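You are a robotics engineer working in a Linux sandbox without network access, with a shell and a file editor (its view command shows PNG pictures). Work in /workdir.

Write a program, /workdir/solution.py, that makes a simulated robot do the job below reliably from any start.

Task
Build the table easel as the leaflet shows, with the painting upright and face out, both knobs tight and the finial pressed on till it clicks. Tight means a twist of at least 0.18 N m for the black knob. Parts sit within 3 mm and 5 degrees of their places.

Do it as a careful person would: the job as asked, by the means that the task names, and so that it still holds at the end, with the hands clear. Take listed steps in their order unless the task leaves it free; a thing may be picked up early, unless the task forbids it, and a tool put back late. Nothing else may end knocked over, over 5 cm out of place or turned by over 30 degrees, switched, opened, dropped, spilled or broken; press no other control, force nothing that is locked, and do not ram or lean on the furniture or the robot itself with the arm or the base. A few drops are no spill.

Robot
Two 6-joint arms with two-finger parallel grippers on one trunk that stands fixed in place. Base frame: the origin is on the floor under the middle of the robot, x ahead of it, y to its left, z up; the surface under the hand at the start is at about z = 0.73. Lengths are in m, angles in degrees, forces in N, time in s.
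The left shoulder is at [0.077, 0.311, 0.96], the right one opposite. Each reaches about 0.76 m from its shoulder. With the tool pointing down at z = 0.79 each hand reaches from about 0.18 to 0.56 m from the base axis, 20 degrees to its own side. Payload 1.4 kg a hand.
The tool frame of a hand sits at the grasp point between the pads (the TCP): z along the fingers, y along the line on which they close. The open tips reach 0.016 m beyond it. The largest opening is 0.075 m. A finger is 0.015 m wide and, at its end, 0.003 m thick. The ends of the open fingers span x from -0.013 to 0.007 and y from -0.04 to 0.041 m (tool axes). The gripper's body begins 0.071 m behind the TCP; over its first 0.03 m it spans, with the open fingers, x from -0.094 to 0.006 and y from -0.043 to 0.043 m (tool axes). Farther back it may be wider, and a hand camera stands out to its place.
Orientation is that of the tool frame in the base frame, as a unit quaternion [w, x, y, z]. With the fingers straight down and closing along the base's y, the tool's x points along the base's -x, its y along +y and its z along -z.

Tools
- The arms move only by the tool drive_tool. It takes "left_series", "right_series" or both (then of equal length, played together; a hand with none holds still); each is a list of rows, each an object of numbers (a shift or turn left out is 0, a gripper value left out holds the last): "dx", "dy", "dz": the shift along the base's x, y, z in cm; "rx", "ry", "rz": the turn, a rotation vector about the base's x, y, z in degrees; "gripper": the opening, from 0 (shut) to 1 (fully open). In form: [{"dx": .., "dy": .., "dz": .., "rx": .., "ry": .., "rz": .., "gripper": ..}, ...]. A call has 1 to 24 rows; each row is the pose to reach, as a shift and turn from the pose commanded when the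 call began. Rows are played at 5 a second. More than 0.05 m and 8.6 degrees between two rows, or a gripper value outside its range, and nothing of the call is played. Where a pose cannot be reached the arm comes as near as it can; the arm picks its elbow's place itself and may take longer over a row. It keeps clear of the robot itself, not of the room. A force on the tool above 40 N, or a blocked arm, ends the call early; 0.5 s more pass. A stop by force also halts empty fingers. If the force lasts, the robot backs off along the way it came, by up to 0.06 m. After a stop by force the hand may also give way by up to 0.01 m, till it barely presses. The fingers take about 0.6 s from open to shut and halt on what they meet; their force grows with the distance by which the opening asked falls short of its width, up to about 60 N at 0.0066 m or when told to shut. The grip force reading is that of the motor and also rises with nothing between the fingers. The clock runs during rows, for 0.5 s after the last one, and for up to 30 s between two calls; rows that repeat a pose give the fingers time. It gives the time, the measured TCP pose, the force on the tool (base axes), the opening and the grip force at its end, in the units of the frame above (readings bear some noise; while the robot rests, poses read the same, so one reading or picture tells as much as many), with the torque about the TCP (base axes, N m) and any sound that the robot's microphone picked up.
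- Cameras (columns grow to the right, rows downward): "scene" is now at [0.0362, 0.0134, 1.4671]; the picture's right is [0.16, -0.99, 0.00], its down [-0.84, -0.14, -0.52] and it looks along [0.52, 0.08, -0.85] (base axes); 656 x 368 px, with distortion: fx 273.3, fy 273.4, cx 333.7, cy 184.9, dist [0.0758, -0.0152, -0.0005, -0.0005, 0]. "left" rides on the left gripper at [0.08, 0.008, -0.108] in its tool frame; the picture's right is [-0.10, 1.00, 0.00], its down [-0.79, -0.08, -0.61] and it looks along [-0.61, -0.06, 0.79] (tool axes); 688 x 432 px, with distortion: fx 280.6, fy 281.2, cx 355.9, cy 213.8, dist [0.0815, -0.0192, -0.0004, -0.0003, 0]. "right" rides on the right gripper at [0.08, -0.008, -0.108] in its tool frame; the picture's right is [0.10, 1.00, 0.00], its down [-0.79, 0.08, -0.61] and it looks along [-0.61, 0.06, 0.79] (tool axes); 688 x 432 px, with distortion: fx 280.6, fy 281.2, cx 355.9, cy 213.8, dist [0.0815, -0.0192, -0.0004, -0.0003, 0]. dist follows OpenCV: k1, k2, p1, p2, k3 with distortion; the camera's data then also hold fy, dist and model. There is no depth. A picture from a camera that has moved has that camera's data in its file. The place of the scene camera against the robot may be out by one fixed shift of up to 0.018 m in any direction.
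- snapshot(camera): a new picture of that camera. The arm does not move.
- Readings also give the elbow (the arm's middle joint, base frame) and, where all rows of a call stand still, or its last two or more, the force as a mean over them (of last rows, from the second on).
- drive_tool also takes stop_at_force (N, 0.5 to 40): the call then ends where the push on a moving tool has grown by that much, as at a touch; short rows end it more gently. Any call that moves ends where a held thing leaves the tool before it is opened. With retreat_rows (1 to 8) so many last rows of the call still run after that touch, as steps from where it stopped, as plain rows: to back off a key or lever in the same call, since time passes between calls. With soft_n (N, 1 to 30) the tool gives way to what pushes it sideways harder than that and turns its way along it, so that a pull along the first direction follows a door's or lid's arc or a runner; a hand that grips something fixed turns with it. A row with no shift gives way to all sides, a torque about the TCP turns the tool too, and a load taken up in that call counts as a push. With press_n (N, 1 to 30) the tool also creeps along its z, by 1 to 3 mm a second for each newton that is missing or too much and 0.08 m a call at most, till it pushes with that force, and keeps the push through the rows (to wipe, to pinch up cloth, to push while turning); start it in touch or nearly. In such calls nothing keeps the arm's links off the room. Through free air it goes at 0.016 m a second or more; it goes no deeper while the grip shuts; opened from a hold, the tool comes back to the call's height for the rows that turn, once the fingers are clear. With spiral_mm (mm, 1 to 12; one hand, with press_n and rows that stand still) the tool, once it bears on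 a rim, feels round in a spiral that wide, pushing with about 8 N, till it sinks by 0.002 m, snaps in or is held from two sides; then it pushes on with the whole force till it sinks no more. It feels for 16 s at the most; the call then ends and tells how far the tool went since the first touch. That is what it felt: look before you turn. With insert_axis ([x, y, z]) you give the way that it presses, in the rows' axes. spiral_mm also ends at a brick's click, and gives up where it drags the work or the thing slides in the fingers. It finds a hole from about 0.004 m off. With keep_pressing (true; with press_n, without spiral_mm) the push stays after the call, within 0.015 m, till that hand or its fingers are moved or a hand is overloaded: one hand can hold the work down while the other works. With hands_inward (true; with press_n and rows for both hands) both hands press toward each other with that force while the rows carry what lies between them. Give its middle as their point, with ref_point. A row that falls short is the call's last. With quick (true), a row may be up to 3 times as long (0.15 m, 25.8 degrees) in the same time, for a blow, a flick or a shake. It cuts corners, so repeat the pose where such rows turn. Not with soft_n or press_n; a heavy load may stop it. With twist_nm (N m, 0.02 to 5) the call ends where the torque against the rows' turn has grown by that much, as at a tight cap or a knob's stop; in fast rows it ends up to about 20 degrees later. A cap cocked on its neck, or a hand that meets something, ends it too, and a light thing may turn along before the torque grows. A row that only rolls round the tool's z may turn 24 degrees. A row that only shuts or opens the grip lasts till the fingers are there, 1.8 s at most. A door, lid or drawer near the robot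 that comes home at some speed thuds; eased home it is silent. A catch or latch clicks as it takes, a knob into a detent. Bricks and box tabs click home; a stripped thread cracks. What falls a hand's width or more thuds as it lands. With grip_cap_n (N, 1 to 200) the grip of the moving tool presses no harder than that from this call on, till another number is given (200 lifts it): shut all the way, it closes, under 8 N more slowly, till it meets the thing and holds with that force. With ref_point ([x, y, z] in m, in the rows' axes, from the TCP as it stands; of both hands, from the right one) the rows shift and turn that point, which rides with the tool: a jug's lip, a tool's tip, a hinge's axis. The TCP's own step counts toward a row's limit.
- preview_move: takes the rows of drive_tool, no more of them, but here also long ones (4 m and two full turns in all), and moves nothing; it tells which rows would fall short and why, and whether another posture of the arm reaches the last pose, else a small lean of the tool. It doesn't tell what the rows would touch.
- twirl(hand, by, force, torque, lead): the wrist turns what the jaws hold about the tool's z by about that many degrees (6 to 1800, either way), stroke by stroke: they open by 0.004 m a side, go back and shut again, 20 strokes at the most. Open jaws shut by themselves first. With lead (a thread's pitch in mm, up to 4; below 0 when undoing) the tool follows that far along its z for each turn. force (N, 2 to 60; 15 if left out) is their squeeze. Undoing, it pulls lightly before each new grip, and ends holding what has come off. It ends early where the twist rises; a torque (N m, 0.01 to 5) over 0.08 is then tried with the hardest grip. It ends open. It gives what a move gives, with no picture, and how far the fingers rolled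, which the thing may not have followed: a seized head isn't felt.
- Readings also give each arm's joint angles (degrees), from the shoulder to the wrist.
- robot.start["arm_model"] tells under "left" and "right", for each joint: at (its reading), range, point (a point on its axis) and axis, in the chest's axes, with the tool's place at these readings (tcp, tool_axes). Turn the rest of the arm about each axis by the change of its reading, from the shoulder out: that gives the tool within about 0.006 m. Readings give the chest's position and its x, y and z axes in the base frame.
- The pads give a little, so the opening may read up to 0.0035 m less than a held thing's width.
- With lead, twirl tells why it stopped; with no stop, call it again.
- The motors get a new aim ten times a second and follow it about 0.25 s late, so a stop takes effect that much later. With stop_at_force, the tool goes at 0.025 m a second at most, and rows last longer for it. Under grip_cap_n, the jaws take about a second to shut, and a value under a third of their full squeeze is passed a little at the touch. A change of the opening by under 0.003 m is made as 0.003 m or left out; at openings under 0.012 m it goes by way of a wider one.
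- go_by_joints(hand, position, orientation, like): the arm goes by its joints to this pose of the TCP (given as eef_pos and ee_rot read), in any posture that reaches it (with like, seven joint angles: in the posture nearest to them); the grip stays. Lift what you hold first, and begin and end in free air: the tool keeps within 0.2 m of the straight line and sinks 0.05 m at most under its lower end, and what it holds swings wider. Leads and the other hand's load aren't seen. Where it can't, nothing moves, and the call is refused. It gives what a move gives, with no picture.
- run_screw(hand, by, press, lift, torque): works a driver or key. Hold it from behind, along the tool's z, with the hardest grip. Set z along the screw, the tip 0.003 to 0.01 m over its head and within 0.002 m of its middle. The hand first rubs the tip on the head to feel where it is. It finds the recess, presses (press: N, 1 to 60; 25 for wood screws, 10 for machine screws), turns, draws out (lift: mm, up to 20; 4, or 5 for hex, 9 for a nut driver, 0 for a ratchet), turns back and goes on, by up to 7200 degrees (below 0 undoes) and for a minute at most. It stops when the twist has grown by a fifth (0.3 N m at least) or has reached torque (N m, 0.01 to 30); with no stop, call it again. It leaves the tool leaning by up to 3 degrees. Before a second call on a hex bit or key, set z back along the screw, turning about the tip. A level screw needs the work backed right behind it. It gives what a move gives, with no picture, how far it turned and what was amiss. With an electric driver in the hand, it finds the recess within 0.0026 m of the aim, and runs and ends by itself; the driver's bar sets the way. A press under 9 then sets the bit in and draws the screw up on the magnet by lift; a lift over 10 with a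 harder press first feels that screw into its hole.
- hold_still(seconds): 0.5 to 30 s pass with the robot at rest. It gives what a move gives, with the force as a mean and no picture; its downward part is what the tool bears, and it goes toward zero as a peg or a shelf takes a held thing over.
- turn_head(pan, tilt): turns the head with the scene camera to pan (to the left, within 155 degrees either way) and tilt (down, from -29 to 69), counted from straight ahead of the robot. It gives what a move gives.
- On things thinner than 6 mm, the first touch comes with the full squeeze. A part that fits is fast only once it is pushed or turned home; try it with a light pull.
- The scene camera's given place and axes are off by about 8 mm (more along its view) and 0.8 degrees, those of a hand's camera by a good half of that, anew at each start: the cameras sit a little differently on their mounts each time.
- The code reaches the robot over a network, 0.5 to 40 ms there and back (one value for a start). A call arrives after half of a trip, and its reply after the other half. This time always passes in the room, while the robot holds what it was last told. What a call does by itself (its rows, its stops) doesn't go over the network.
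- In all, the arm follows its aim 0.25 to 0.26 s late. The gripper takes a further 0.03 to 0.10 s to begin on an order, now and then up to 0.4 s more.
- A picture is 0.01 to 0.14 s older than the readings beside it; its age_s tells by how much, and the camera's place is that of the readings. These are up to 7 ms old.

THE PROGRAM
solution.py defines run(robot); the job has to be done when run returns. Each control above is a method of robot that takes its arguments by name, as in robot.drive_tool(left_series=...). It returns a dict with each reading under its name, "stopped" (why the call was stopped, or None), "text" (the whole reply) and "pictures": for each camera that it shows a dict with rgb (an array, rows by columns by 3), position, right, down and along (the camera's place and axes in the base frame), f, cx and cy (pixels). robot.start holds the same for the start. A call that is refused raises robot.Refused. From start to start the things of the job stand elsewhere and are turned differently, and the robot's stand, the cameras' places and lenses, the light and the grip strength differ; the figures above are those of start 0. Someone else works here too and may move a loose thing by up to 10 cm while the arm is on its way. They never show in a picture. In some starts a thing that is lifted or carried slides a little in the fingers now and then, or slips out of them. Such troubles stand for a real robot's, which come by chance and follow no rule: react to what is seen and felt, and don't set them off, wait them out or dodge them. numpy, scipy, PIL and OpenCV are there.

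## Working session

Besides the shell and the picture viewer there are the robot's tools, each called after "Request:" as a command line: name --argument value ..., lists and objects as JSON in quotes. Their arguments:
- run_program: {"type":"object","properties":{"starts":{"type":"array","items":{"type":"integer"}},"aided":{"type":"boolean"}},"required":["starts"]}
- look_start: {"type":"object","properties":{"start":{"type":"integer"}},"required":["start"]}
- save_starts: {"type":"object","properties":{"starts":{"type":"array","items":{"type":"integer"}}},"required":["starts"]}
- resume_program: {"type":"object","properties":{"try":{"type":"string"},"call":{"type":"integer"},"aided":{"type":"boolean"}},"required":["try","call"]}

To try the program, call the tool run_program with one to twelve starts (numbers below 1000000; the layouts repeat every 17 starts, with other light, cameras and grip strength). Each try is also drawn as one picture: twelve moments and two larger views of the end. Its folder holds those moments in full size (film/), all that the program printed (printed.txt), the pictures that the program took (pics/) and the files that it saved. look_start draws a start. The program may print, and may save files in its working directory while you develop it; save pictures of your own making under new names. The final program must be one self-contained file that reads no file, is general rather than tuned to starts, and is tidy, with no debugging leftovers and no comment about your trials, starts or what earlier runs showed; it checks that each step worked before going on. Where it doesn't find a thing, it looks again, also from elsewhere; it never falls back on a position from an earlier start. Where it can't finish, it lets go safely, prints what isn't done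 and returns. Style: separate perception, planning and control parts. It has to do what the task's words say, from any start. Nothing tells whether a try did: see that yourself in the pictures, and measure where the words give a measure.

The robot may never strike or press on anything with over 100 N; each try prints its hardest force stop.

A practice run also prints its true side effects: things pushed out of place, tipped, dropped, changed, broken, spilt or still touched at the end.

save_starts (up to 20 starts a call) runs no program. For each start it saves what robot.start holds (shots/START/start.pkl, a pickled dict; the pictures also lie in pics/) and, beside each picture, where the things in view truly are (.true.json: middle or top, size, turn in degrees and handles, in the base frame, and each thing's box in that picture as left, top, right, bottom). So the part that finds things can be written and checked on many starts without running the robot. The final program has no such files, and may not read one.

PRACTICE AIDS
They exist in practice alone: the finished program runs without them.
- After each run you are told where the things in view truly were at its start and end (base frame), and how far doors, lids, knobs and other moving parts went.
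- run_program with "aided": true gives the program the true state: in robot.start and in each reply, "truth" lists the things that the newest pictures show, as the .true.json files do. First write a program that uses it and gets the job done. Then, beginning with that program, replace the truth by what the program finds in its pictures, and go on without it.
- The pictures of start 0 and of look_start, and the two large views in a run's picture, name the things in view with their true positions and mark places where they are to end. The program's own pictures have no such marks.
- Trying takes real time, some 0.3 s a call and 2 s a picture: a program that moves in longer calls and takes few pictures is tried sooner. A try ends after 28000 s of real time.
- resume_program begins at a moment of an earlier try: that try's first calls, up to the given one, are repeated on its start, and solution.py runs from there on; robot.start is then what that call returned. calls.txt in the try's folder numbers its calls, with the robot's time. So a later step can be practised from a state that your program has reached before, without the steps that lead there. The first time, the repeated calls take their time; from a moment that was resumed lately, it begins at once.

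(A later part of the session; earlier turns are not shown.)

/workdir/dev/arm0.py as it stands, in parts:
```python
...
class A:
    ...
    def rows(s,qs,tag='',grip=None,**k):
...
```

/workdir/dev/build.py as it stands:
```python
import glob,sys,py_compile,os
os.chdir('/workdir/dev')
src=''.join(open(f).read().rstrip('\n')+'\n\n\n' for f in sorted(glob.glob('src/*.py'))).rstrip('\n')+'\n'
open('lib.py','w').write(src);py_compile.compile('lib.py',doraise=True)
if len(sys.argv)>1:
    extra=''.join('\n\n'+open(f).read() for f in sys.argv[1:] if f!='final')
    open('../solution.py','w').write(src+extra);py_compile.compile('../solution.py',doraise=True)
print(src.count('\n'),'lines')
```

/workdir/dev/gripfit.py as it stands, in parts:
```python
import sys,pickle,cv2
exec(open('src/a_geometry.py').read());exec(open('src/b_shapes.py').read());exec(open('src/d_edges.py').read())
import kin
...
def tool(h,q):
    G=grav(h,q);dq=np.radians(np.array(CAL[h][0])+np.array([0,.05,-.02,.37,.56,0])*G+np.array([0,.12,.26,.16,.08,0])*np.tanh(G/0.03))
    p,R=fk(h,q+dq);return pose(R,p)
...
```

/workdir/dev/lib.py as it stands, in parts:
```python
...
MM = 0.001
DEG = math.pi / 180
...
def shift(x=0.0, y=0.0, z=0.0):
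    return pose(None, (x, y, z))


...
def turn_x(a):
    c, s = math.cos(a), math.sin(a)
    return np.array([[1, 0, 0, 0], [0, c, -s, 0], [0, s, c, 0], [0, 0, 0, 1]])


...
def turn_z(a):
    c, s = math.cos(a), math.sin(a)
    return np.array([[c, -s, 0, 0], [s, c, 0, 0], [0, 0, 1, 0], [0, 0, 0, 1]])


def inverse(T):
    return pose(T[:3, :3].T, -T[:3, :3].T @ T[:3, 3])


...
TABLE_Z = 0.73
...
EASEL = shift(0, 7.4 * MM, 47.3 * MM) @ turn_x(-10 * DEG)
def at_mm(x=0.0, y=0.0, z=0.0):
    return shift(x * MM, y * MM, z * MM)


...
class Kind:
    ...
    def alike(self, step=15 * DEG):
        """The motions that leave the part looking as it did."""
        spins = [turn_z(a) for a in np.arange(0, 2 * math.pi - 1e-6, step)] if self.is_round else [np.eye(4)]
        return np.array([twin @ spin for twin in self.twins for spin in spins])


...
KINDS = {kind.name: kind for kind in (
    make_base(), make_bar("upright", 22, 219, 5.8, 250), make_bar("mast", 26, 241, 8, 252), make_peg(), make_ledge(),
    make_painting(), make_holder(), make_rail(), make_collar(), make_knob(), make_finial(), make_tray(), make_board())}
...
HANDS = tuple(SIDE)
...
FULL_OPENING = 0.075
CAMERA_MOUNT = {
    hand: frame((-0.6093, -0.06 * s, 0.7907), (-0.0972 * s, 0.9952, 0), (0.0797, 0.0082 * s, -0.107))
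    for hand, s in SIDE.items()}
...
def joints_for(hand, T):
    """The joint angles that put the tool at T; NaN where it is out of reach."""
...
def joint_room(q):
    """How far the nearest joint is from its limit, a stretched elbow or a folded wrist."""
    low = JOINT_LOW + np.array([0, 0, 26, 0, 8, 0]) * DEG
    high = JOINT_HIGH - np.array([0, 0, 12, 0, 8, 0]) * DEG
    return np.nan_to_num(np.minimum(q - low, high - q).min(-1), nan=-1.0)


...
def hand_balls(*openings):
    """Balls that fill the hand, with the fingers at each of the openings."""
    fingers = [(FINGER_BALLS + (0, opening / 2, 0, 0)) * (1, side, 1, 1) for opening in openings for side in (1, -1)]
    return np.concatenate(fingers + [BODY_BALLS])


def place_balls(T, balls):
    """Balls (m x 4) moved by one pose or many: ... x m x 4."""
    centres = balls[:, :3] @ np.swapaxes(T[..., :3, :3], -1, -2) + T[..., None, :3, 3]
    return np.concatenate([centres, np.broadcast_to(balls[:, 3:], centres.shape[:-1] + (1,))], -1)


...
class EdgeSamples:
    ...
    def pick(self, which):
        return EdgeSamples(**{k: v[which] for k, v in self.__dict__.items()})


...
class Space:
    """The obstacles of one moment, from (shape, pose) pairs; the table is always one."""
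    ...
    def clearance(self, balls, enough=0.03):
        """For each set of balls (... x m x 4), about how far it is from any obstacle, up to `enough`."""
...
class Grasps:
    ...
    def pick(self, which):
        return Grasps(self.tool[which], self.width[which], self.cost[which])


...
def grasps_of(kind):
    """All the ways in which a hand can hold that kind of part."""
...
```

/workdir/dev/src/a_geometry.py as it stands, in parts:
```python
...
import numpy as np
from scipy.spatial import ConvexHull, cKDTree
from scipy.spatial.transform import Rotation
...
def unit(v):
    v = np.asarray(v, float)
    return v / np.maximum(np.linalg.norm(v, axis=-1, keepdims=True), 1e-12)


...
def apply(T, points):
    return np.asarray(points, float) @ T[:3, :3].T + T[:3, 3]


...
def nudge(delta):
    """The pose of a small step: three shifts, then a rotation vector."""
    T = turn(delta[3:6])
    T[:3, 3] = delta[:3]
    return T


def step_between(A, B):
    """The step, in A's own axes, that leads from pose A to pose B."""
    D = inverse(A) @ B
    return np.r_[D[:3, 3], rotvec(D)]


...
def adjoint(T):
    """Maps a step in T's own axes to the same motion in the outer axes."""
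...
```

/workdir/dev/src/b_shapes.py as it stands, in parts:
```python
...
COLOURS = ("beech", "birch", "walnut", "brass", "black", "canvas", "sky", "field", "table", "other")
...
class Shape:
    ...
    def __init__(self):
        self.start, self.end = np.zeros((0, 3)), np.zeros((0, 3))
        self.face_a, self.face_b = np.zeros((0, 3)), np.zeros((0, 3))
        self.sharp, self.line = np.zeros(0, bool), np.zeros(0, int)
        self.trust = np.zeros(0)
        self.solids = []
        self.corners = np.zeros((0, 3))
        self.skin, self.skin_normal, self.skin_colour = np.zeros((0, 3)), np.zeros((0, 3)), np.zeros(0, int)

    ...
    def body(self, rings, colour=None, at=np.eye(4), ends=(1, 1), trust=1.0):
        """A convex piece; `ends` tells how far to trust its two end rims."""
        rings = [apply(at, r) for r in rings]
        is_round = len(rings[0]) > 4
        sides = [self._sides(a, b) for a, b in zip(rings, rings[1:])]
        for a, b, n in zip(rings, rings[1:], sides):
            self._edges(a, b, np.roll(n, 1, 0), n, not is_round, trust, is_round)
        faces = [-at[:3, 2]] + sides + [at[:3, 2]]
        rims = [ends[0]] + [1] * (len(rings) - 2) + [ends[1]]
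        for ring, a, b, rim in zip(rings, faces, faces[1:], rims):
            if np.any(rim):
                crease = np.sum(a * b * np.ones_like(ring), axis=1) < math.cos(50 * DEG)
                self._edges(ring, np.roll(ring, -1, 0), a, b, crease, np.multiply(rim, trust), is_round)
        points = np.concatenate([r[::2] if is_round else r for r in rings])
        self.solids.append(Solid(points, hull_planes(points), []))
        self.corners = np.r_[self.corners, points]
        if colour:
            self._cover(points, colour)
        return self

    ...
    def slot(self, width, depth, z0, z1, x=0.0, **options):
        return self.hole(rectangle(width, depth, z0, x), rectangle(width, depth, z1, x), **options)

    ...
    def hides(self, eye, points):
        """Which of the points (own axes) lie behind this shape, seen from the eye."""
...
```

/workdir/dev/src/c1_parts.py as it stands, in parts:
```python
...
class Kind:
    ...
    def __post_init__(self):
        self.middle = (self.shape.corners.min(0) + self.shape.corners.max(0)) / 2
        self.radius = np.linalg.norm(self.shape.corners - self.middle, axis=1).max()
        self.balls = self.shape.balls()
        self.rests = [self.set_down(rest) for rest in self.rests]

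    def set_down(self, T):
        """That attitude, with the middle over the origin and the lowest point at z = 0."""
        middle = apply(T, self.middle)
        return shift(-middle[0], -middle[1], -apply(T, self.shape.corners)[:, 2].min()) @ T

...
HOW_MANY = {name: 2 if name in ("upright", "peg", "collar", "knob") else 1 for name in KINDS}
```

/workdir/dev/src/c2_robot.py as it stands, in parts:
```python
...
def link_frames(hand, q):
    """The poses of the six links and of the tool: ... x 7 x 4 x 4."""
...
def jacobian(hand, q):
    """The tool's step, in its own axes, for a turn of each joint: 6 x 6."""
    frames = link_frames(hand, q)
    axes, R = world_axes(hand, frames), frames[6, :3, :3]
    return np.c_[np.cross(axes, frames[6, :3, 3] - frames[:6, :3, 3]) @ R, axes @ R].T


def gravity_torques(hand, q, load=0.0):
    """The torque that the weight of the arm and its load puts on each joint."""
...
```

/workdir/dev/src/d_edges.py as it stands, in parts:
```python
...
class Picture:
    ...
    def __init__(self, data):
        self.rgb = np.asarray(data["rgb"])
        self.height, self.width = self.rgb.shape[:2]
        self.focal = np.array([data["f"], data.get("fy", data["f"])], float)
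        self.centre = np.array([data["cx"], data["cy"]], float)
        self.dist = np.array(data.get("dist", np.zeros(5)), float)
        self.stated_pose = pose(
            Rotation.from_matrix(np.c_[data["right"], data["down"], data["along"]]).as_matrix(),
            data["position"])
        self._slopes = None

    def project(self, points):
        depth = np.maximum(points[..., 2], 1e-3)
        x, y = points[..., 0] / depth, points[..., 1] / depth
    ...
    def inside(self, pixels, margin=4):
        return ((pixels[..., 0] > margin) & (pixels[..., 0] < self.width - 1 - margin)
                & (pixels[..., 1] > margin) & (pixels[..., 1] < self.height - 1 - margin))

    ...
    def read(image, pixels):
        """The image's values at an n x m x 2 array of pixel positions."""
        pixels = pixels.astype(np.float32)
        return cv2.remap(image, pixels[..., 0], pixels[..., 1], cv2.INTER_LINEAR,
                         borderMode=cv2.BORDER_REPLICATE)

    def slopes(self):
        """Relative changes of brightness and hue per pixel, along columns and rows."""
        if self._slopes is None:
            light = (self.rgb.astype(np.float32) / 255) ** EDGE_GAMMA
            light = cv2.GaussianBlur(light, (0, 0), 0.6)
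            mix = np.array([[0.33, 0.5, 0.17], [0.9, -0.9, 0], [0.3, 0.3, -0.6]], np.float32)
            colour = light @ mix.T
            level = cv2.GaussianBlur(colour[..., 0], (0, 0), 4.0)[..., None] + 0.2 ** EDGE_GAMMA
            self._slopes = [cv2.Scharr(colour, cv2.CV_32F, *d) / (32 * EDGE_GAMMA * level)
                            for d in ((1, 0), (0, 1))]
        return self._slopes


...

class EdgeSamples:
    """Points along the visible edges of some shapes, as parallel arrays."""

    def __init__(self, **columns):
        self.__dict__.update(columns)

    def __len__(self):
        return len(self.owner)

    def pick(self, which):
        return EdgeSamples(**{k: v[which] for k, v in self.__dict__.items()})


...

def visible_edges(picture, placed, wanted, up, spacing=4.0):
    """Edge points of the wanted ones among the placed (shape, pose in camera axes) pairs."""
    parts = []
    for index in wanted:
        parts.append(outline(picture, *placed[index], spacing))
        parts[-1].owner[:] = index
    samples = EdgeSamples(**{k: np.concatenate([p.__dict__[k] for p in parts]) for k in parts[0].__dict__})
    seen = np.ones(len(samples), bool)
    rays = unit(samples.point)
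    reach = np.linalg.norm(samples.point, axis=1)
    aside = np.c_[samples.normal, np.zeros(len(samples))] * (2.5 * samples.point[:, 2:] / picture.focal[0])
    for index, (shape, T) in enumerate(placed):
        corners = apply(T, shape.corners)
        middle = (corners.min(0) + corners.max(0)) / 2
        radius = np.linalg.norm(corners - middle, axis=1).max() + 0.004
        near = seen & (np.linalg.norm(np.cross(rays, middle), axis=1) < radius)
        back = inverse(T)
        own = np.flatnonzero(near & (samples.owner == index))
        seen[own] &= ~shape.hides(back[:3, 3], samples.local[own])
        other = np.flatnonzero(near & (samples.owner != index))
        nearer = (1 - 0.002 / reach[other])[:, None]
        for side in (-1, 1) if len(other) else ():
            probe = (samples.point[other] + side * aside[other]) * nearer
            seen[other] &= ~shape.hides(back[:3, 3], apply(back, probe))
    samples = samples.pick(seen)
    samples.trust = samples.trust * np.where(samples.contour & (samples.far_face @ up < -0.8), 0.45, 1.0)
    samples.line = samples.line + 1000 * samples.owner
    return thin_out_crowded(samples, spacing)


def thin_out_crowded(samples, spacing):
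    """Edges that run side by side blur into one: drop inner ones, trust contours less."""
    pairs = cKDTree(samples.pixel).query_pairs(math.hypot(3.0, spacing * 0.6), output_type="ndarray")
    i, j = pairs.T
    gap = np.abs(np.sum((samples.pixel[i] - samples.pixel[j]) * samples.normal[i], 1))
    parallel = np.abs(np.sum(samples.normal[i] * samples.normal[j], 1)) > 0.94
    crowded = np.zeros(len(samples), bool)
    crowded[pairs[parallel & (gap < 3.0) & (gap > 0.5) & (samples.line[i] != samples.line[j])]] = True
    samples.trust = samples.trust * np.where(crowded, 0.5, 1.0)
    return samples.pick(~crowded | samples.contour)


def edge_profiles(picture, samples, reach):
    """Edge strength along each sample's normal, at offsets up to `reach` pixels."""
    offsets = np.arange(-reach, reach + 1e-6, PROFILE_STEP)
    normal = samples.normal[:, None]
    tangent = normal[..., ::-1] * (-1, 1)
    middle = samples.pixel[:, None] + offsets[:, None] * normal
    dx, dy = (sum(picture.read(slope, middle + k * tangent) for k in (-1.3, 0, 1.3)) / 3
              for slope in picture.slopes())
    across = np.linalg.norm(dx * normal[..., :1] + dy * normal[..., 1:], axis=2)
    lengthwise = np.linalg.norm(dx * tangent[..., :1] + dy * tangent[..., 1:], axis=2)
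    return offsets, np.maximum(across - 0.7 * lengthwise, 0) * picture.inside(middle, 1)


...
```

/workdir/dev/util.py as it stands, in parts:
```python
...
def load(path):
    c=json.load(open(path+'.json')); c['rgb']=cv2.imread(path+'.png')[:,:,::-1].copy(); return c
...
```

```bash
cd /workdir/dev && cat > reach.py <<'E'
from lib import *
import pickle
np.set_printoptions(precision=2,suppress=True,linewidth=170)
K=KINDS;B=shift(z=TABLE_Z);E=B@EASEL
PL=[('mast',at_mm(0,0,-20),Z,30),('upright',at_mm(-66,0,-20),Z,30),('upright',at_mm(66,0,-20),Z,30),
 ('peg',at_mm(-66,0,34)@turn_x(-90*DEG),-Y,40),('peg',at_mm(66,0,34)@turn_x(-90*DEG),-Y,40),('ledge',at_mm(0,0,39),Z,200),
 ('painting',at_mm(0,-26,53)@turn_x(10*DEG)@at_mm(0,8,0),Z,30),('holder',at_mm(0,0,163),Z,83),('rail',at_mm(0,0,206),Z,41),
 ('collar',at_mm(-66,0,217.5),Z,24),('collar',at_mm(66,0,217.5),Z,24),('knob',at_mm(-66,0,222),Z,14),('knob',at_mm(66,0,222),Z,14),('finial',at_mm(0,0,221),Z,18)]
placed=[(K['base'].shape,B)];C=[]
for n,P,ax,tr in PL:
    g=grasps_of(K[n]);z=g.tool[:,:3,2];x=g.tool[:,:3,0];y=g.tool[:,:3,1]
    if n in('mast','upright'): g=g.pick((abs(y[:,0])>.9)&(z[:,2]>.1)&(z[:,2]<.45)&(x[:,2]<0)&(g.cost<0.9))
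    if n=='peg': g=g.pick((z[:,2]>.6)&(z[:,2]<.83)&(x[:,2]<0)&(g.tool[:,2,3]<-.018))
    if n=='painting': g=g.pick((z[:,2]<0)&(z[:,0]<-.2)&(z[:,0]>-.72)&(x[:,0]>0)&(g.cost<1.5))
    if n=='rail': g=g.pick((abs(y[:,1])>.9)&(abs(z[:,2])>.7)&(abs(z[:,2])<.97)&(x[:,2]*z[:,2]>0)&(g.cost<1))
    if n=='collar': g=g.pick((z[:,2]<-.75)&(z[:,2]>-.93)&(x[:,2]<0))
    if n in('knob','finial'): g=g.pick((z[:,2]<-.999)&(g.cost<.5))
    S=K[n].alike() if n!='peg' else K[n].alike()[:24]
    T=(E@P@S[:,None]@g.tool[None]).reshape(-1,4,4);w=np.tile(g.width,len(S));sp=Space(placed);d=E[:3,:3]@ax*tr*MM
    ok=np.ones(len(T),bool);back=0.016 if n=='peg' else 0
    for f in np.linspace(back/(tr*MM),1,5):
        for ww in np.unique(w):
            m=np.flatnonzero(ok&(w==ww));ok[m]=sp.clearance(place_balls(shift(*(d*f))@T[m],hand_balls(ww,ww+.008)))>0.002
    if n=='peg':
        o2=ok&(sp.clearance(place_balls(T,hand_balls(.018)))>0.001);print('peg single stage',o2.sum(),np.unique(np.degrees(np.arcsin((inverse(E)@T[o2])[:,1,2])).round()))
    print(n,len(T),ok.sum());T=T[ok]
    if len(T)>400:T=T[np.random.default_rng(0).choice(len(T),400,replace=False)]
    C.append((n,T,d));placed.append((K[n].shape,E@(P if n!='painting' else at_mm(0,-16,53))))
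R={}
for x in np.arange(.27,.43,.03):
  for y in np.arange(-.21,.211,.03):
    for yaw in range(0,360,15):
        M=shift(x,y)@turn_z(yaw*DEG);r=[]
        for n,T,d in C:
            row=[]
            for h in HANDS:
                m=np.minimum(joint_room(joints_for(h,M@T)),joint_room(joints_for(h,M@shift(*d)@T)))/DEG
                if n=='knob': m=np.sort(m.reshape(24,-1)[:,0]);row.append(m[-7])
                else: row.append(m.max())
            r.append(row)
        R[(round(x,2),round(y,2),yaw)]=np.array(r)
pickle.dump(R,open('/tmp/reach.pkl','wb'))
E
time python reach.py && cat > /tmp/c.py <<'E'
import pickle,numpy as np
np.set_printoptions(precision=0,suppress=True,linewidth=190)
R=pickle.load(open('/tmp/reach.pkl','rb'))
print('mast up up peg peg ledge paint holder rail col col knob knob fin')
for name,H in (('natural',[0,0,0,1,1,1,1,0,0,1,1,1,1,0]),('any small',[0,0,0,1,1,1,1,0,0,2,2,2,2,2]),('any',[0,0,0]+[2]*11)):
    sc={k:np.c_[r,r.max(1)][np.arange(14),H] for k,r in R.items()}
    print(name)
    for k in sorted(sc,key=lambda k:-sc[k].min())[:7]:print([float(a) for a in k],sc[k],''.join('LR'[i] for i in R[k].argmax(1)))
E
python /tmp/c.py
```

```text
mast 132 50
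upright 132 50
upright 132 50
peg single stage 98 [37. 38. 45. 52. 53.]
peg 648 291
peg single stage 97 [37. 38. 45. 52. 53.]
peg 648 285
ledge 2312 346
painting 121 56
holder 1728 249
rail 400 200
collar 432 0
collar 432 0
knob 48 48
knob 48 48
finial 72 48
0.986 0.0 [ 0.     0.036  0.839 -0.775  0.18   0.042] [-0.     0.091  0.895 -0.775  0.18   0.042] [-0.0005  0.0003  0.0001 -0.     -0.      0.0001]
0.98 0.0 [ 0.    11.245  5.855  0.967 -0.022 -0.05 ] [-0.    11.243  5.853  0.967 -0.022 -0.05 ] [-0.0005 -0.0003 -0.0002 -0.0001 -0.0008  0.0002]
160Traceback (most recent call last):
  File "/workdir/dev/reach.py", line 39, in <module>
    else: row.append(m.max())
                     ~~~~~^^
    return umr_maximum(a, axis, None, out, keepdims, initial, where)
ValueError: zero-size array to reduction operation maximum which has no identity

real	0m2.254s
user	0m3.523s
sys	0m0.169s
```

```bash
cd /workdir/dev && sed -i 's/^PAD_SPOTS = .*/PAD_SPOTS = ((-5, 2, 0.0), (-3, 7, 0.25), (-1, 10.5, 0.7), (0, 13, 1.1), (3, 12.8, 1.3))/' src/h_space.py && python build.py && sed -i 's/hand_balls(ww,ww+.008)))>0.002/hand_balls(ww,ww+.008)))>(0.0005 if n=="collar" else 0.002)/' reach.py && cat > /tmp/c.py <<'E'
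import pickle,numpy as np
np.set_printoptions(precision=0,suppress=True,linewidth=190)
R=pickle.load(open('/tmp/reach.pkl','rb'))
print('mast up up peg peg ledge paint holder rail col col knob knob fin')
for name,H in (('natural',[0,0,0,1,1,1,1,0,0,1,1,1,1,0]),('any small',[0,0,0,1,1,1,1,0,0,2,2,2,2,2]),('any',[0,0,0]+[2]*11)):
    sc={k:np.c_[r,r.max(1)][np.arange(14),H] for k,r in R.items()}
    print(name)
    for k in sorted(sc,key=lambda k:-sc[k].min())[:7]:print([float(a) for a in k],sc[k],''.join('LR'[i] for i in R[k].argmax(1)))
E
time python reach.py | tail -6; python /tmp/c.py
```

```text
847 lines
rail 400 200
collar 720 72
collar 720 72
knob 48 48
knob 48 48
finial 72 48
mast up up peg peg ledge paint holder rail col col knob knob fin
natural
[0.27, -0.03, 150.0] [ -3.  -4.  -1. -21. -16. -23.  22.  38.  41.  43.  40.  13.  14. -21.] LLLLLLLLLRRRRR
[0.27, 0.03, 195.0] [-12.  -2. -21. -23.  -5.  13.  46.  44.  -0.  53.  41.  -1.  10. -22.] LLLLLRRLRRRRRR
[0.27, 0.03, 210.0] [-17. -10. -18. -13.   3.   4.  51.  42. -19.  49.  43. -11.   7. -24.] LLLLLLRRRRRRRR
[0.27, 0.0, 165.0] [  8.   6.  -4. -25. -20.  -0.  27.  39.  30.  47.  42.  10.  13. -21.] LLLLLLLRLRRRRR
[0.27, 0.06, 210.0] [-22. -13. -26. -23.  -1.   8.  51.  40. -11.  48.  44. -16.   6. -20.] LLLLLLRRRRRRRR
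[0.27, 0.0, 180.0] [ -2.   9. -12. -18. -13.  21.  40.  44.  13.  48.  40.   6.  12. -28.] LLLLLRRLRRRRRR
[0.3, 0.03, 195.0] [ -7.   3. -16. -22.  -7.  13.  49.  47.   2.  52.  43.  -8.   9. -28.] LLLLLLRLRRRRRR
any small
[0.27, -0.12, 165.0] [17. 19.  8. -2. -4. -2. 37. 43. -1. 38. 30. 10.  9.  5.] LLLLLLLLRRRRRR
[0.3, -0.12, 165.0] [20. 17. 11. -5. -2. 12. 39. 38. -4. 40. 33.  9. 10.  6.] LLLLLLLLRRRRRR
[0.3, -0.15, 150.0] [ 7.  5. 10. -7. -5. -7. 34. 31. 19. 39. 32. 10. 11.  6.] LLLLLLLLRRRRRR
[0.27, -0.09, 165.0] [14. 16.  4. -8. -6. -0. 35. 44. 14. 41. 33. 10. 11.  7.] LLLLLLLLRRRRRR
[0.3, -0.09, 165.0] [18. 14.  8. -8. -8. 13. 38. 42. 16. 43. 35.  9. 11.  7.] LLLLLLLLRRRRRR
[0.3, 0.18, 300.0] [-7. -7. -7. 63. 60. 28. 21. 33. 32. 29. 37. -4. -8. -9.] RRRRRRRRLLLLLL
[0.27, -0.12, 255.0] [16. 11. 13. 40. 30.  7. 44. 39. 17. 36. 30. -9. -4. -9.] LLLLLLRLRRRRRR
any
[0.33, -0.06, 165.0] [12.  8. 10. 51. 43. 25. 50. 38. 42. 48. 40.  7. 12.  8.] LLLLLLLRRRRRRR
[0.3, -0.09, 165.0] [18. 14.  8. 56. 44. 23. 46. 42. 36. 43. 35.  9. 11.  7.] LLLLLLLLRRRRRR
[0.33, -0.09, 165.0] [15. 12. 12. 54. 48. 25. 48. 36. 39. 47. 38.  7. 12.  7.] LLLLLLLRRRRRRR
[0.33, -0.12, 165.0] [18. 14. 14. 55. 53. 26. 47. 36. 39. 45. 36.  7. 11.  6.] LLLLLLLLRRRRRR
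[0.3, -0.12, 165.0] [20. 17. 11. 57. 48. 23. 46. 38. 36. 40. 33.  9. 10.  6.] LLLLLLLLRRRRRR
[0.27, -0.15, 150.0] [10.  7. 13. 50. 49. 28. 52. 31. 23. 37. 29. 10.  9.  6.] LLLLLLLLRRRRRR
[0.27, -0.12, 165.0] [17. 19.  8. 59. 46. 24. 44. 43. 32. 38. 30. 10.  9.  5.] LLLLLLLLRRRRRR
real	0m17.949s
user	0m19.529s
sys	0m0.236s
```

```bash
cd /workdir/dev
python - <<'E'
s=open('src/d_edges.py').read()
a=s.index('def visible_edges');b=s.index('def thin_out_crowded')
s=s[:a]+'''def skin_spots(picture, shape, T, most=70):
    """Points of known colour on those faces of a shape that face the camera."""
    point = apply(T, shape.skin)
    pixel = picture.project(point)
    facing = -np.sum(unit(point) * (shape.skin_normal @ T[:3, :3].T), 1)
    good = np.flatnonzero((facing > 0.25 + 0.5 * (np.arange(len(point)) * 0.382 % 1)) & (shape.skin_colour >= 0)
                          & (point[:, 2] > 0.02) & picture.inside(pixel))
    good = good[::max(1, math.ceil(len(good) / most))]
    return Samples(local=shape.skin[good], point=point[good], pixel=pixel[good], colour=shape.skin_colour[good],
                   normal=np.tile([0.6, 0.8], (len(good), 1)), owner=np.zeros(len(good), int))


def unhidden(picture, placed, wanted, sampler):
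    """The samples of the wanted ones among the placed (shape, pose in camera axes) pairs that nothing hides."""
    parts = [sampler(picture, *placed[index]) for index in wanted]
    samples = Samples(**{k: np.concatenate([p.__dict__[k] for p in parts]) for k in parts[0].__dict__})
    samples.owner = np.repeat(wanted, [len(p) for p in parts])
    seen = np.ones(len(samples), bool)
    rays = unit(samples.point)
    reach = np.linalg.norm(samples.point, axis=1)
    aside = np.c_[samples.normal, np.zeros(len(samples))] * (2.5 * samples.point[:, 2:] / picture.focal[0])
    for index, (shape, T) in enumerate(placed):
        middle = apply(T, shape.middle)
        ahead = np.clip(rays @ middle, 0, reach)
        near = seen & (np.linalg.norm(rays * ahead[:, None] - middle, axis=1) < shape.radius + 0.004)
        if not near.any():
            continue
        back = inverse(T)
        own, other = np.flatnonzero(near & (samples.owner == index)), np.flatnonzero(near & (samples.owner != index))
        nearer = (1 - 0.002 / reach[other])[:, None]
        probes = [apply(back, (samples.point[other] + side * aside[other]) * nearer) for side in (-1, 1)]
        hidden = shape.hides(back[:3, 3], np.concatenate([samples.local[own]] + probes))
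        seen[np.r_[own, other, other][hidden]] = False
    return samples.pick(seen)


def visible_edges(picture, placed, wanted, up, spacing=4.0):
    samples = unhidden(picture, placed, wanted, functools.partial(outline, spacing=spacing))
    samples.trust = samples.trust * np.where(samples.contour & (samples.far_face @ up < -0.8), 0.45, 1.0)
    samples.line = samples.line + 1000 * samples.owner
    return thin_out_crowded(samples, spacing)


def visible_skin(picture, placed, wanted, edges):
    samples = unhidden(picture, placed, wanted, skin_spots)
    if len(samples) and len(edges):
        samples = samples.pick(cKDTree(edges.pixel).query(samples.pixel)[0] > 1.6)
    return samples


'''+s[b:]
s=s.replace('EdgeSamples','Samples').replace('"""Points along the visible edges of some shapes, as parallel arrays."""','"""Points on the edges or the skin of some shapes, as parallel arrays."""')
s=s.replace('''        self._slopes = None

''','''
''')
a=s.index('    def slopes(self)');b=s.index('class Samples')
s=s[:a]+'''    @functools.cached_property
    def slopes(self):
        """Relative changes of brightness and hue per pixel, along columns and rows."""
        light = cv2.GaussianBlur((self.rgb.astype(np.float32) / 255) ** EDGE_GAMMA, (0, 0), 0.6)
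        colour = cv2.transform(light, np.array([[0.33, 0.5, 0.17], [0.9, -0.9, 0], [0.3, 0.3, -0.6]]))
        level = cv2.GaussianBlur(colour[..., 0], (0, 0), 4.0)[..., None] + 0.2 ** EDGE_GAMMA
        return [cv2.Scharr(colour, cv2.CV_32F, *d) / (32 * EDGE_GAMMA * level) for d in ((1, 0), (0, 1))]

    @functools.cached_property
    def edge_maps(self):
        """For each of some directions, how clearly (0 to 1) an edge with that normal crosses each pixel."""
        dx, dy = self.slopes
        xx, xy, yy = (cv2.GaussianBlur(np.einsum("ijk,ijk->ij", a, b), (0, 0), 0.7) for a, b in ((dx, dx), (dx, dy), (dy, dy)))
        maps = []
        for k in range(DIRECTIONS):
            c, s = math.cos(k * math.pi / DIRECTIONS), math.sin(k * math.pi / DIRECTIONS)
            across = np.maximum(c * c * xx + 2 * c * s * xy + s * s * yy, 0)
            strength = np.maximum(np.sqrt(across) - 1.3 * np.sqrt(np.maximum(xx + yy - across, 0)), 0)
            maps.append(strength / (strength + 0.04))
        return maps

    def evidence(self, slack):
        """The edge maps, spread by `slack` pixels, and under them the colour maps: one array."""
        if slack not in self._evidence:
            size = 2 * slack + 1
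            edges = [cv2.blur(cv2.dilate(m, np.ones((size, size))), (size, size)) if slack else m for m in self.edge_maps]
            maps = np.array(edges + [cv2.blur(m, (size, size)) for m in self.colour_maps])
            maps[:, [0, -1]] = maps[:, :, [0, -1]] = UNSEEN_EVIDENCE
            maps[:, self.blocked] = UNSEEN_EVIDENCE
            self._evidence[slack] = maps
        return self._evidence[slack]

    def score(self, pixels, layer, weight, slack):
        """The weighted evidence at each of k guesses for the pixels of n samples (k x n x 2)."""
        column = np.clip(pixels[..., 0] + 0.5, 0, self.width - 1).astype(np.int32)
        row = np.clip(pixels[..., 1] + 0.5, 0, self.height - 1).astype(np.int32)
        return self.evidence(slack).ravel().take((layer * self.height + row) * self.width + column) @ weight

    @functools.cached_property
    def colour_maps(self):
        return colour_maps(self.rgb, self.white)


EDGE_GAMMA = 1.5
PROFILE_STEP = 0.5
DIRECTIONS = 8
UNSEEN_EVIDENCE = 0.2


def direction_of(normal):
    return np.round(np.arctan2(normal[..., 1], normal[..., 0]) / math.pi * DIRECTIONS).astype(int) % DIRECTIONS


'''+s[b:]
s=s.replace('picture.slopes())','picture.slopes)')
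s=s.replace('''            data["position"])
''','''            data["position"])
        self.white = np.ones(3)
        self.blocked = np.zeros((self.height, self.width), bool)
        self._evidence = {}
''')
open('src/d_edges.py','w').write(s)
s=open('src/b_shapes.py').read()
s=s.replace('''        self.corners = np.r_[self.corners, points]
''','''        self.corners = np.r_[self.corners, points]
        self.middle = (self.corners.min(0) + self.corners.max(0)) / 2
        self.radius = np.linalg.norm(self.corners - self.middle, axis=1).max()
''')
s=s.replace('''        self.corners = np.zeros((0, 3))
''','''        self.corners, self.middle, self.radius = np.zeros((0, 3)), np.zeros(3), 0.0
''')
open('src/b_shapes.py','w').write(s)
s=open('src/c1_parts.py').read()
s=s.replace('''        self.middle = (self.shape.corners.min(0) + self.shape.corners.max(0)) / 2
        self.radius = np.linalg.norm(self.shape.corners - self.middle, axis=1).max()
''','').replace("apply(T, self.middle)","apply(T, self.shape.middle)")
open('src/c1_parts.py','w').write(s)
E
cat > src/e_colours.py <<'E'
def colour_maps(rgb, white):
    return [np.zeros(rgb.shape[:2], np.float32)] * len(COLOURS)
E
cat > src/f1_world.py <<'E'
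# ======================================================================
# Perception, part 3: the belief about arms, cameras and things (a Kalman filter)
# ======================================================================

def spread(shifts_mm, turns_deg):
    """A pose's covariance from standard deviations along and about its axes."""
    return np.diag(np.r_[np.broadcast_to(shifts_mm, 3) * MM, np.broadcast_to(turns_deg, 3) * DEG] ** 2)


def spread_at(T, reference, covariance):
    """A covariance that is given in the axes of `reference`, in those of T."""
    A = adjoint(inverse(T) @ reference)
    return A @ covariance @ A.T


class Node:
    """Something with an uncertain pose, given in the axes of its parent (None: the room)."""

    def __init__(self, slot, parent, local):
        self.slot, self.parent, self.local = slot, parent, local

    @property
    def pose(self):
        return self.local if self.parent is None else self.parent.pose @ self.local

    def slope(self, size):
        """Its step, in its own axes, per change of the filter's state: 6 x size."""
        G = np.zeros((6, size)) if self.parent is None else adjoint(inverse(self.local)) @ self.parent.slope(size)
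        G[:, self.slot] += np.eye(6)
        return G

    def correct(self, change):
        self.local = self.local @ nudge(change[self.slot])


class Thing(Node):
    def __init__(self, slot, kind):
        super().__init__(slot, None, None)
        self.kind, self.shape = kind, kind.shape
        self.place = None

    @property
    def known(self):
        return self.local is not None

    @property
    def middle(self):
        return apply(self.pose, self.shape.middle)


class Hand:
    """Where a hand truly is: each joint is off its reading by a sum of five uncertain terms."""

    # Rows: fixed offset, bend per N m, play on gravity's side, play on the side it came from, the rest.
    USUAL = DEG * np.array([[0, 0, 0, 1.0, 0, 0], [0, 0.04, 0.04, 0.35, 0.35, 0.2], [0, 0, 0, 0.15, 0.1, 0.05],
                            [-0.12, -0.06, -0.02, -0.02, -0.07, -0.1], [0, 0, 0, 0, 0, 0]])
    DOUBT = DEG * np.array([[0.7, 0.8, 0.8, 2.0, 2.0, 2.2], [0, 0.04, 0.06, 0.2, 0.3, 0.3], [0, 0, 0, 0.1, 0.1, 0.1],
                            [0.05, 0.05, 0.05, 0.05, 0.05, 0.05], [0.07, 0.06, 0.07, 0.08, 0.09, 0.09]])

    def __init__(self, slot, name):
        self.slot, self.name = slot, name
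        self.local = self.USUAL.copy()
        self.q, self.came_from, self.opening, self.load = None, np.zeros(6), FULL_OPENING, 0.0
        self.camera, self._cache = None, (None,)

    def terms(self, q, came_from=0.0):
        torques = gravity_torques(self.name, q, self.load)
        ones = np.ones_like(torques)
        return np.stack([ones, torques, np.tanh(torques / 0.04), came_from * ones, ones], -2)

    def true_joints(self, q, came_from=0.0):
        return q + np.sum(self.terms(q, came_from) * self.local, -2)

    def joints_to_reach(self, T, came_from=0.0):
        """The joint readings at which the tool truly is at T."""
        true = joints_for(self.name, T)
        near = true - self.local[0]
        return near + true - self.true_joints(near, came_from)

    def _now(self):
        key = (self.q.tobytes(), self.came_from.tobytes(), self.local.tobytes(), self.load)
        if key != self._cache[0]:
            terms = self.terms(self.q, self.came_from)
            true = self.q + np.sum(terms * self.local, 0)
            self._cache = key, link_frames(self.name, true), (jacobian(self.name, true)[:, None] * terms).reshape(6, -1)
        return self._cache

    @property
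    def frames(self):
        return self._now()[1]

    @property
    def pose(self):
        return self.frames[6]

    def slope(self, size):
        G = np.zeros((6, size))
        G[:, self.slot] = self._now()[2]
        return G

    def correct(self, change):
        self.local = self.local + change[self.slot].reshape(5, 6)


class World:
    """All nodes, with one covariance over their errors."""

    def __init__(self):
        self.cov, self.nodes = np.zeros((0, 0)), []
        self.hands = {name: self._add(Hand, np.diag(Hand.DOUBT.ravel() ** 2), name) for name in HANDS}
        for name, hand in self.hands.items():
            hand.camera = self._add(Node, spread((3, 3, 5.5), 0.35), hand, CAMERA_MOUNT[name])
        self.head = self._add(Node, np.zeros((6, 6)), None, np.eye(4))
        self.things = [self._add(Thing, np.zeros((6, 6)), kind)
                       for name, kind in KINDS.items() for _ in range(HOW_MANY[name])]

    def _add(self, node_type, covariance, *arguments):
        size = len(self.cov)
        self.cov = block_diag(self.cov, covariance)
        self.nodes.append(node_type(slice(size, len(self.cov)), *arguments))
        return self.nodes[-1]

    def all(self, name):
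        return [thing for thing in self.things if thing.kind.name == name]

    def one(self, name):
        return self.all(name)[0]

    def held_by(self, hand):
        return next((thing for thing in self.things if thing.parent is hand), None)

    def values(self):
        return [node.local for node in self.nodes]

    def restore(self, values):
        for node, local in zip(self.nodes, values):
            node.local = local

    def correct(self, change):
        for node in self.nodes:
            if node.local is not None:
                node.correct(change)

    def put(self, node, T, covariance, parent=None, tied_to=None):
        """Sets a node's pose anew. With `tied_to`, it also shares that node's present error."""
        node.parent, node.local = parent, T if parent is None else inverse(parent.pose) @ T
        G = np.zeros((6, len(self.cov)))
        if tied_to is not None:
            G = self.slope(tied_to, None, T) - (0 if parent is None else self.slope(parent, None, T))
        shared = G @ self.cov
        self.cov[node.slot, :], self.cov[:, node.slot] = shared, shared.T
        self.cov[node.slot, node.slot] = shared @ G.T + covariance

    def forget(self, thing):
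        self.put(thing, None, np.zeros((6, 6)))

    def loosen(self, node, covariance):
        self.cov[node.slot, node.slot] += covariance

    def slope(self, node, seen_from, T=None):
        """The step of a node against another (or the room), in the axes of T, per change of the state."""
        back = inverse(node.pose if T is None else T)
        G = adjoint(back @ node.pose) @ node.slope(len(self.cov))
        return G if seen_from is None else G - adjoint(back @ seen_from.pose) @ seen_from.slope(len(self.cov))

    def doubt(self, node, seen_from, T=None):
        G = self.slope(node, seen_from, T)
        return G @ self.cov @ G.T

    def assume(self, node, T, covariance, axes):
        """Takes in that a node is at T along and about some of T's axes."""
        G, miss = self.slope(node, None, T)[axes], -step_between(T, node.pose)[axes]
        gain = self.cov @ G.T @ np.linalg.inv(G @ self.cov @ G.T + covariance[np.ix_(axes, axes)])
        self.correct(gain @ miss)
        self.cov = self.cov - gain @ G @ self.cov

    def arm_moved(self, hand, q, came_from):
        """Takes in new joint readings; what was known of the last term fades with the way gone."""
        if hand.q is not None:
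            way = np.abs(q - hand.q)
            kept = np.exp(-0.15 * np.minimum(way / DEG, 1) - np.linalg.norm(way) / (40 * DEG))
            rest = np.arange(hand.slot.stop - 6, hand.slot.stop)
            hand.local = np.r_[hand.local[:4], hand.local[4:] * kept]
            self.cov[rest, :] *= kept[:, None]
            self.cov[:, rest] *= kept
            self.cov[rest, rest] += (1 - kept ** 2) * Hand.DOUBT[4] ** 2
        hand.q, hand.came_from = q, came_from


E
sed -i 's/^from scipy.spatial import ConvexHull/from scipy.linalg import block_diag\nfrom scipy.spatial import ConvexHull/' src/a_geometry.py; python build.py
```

```text
1099 lines
```

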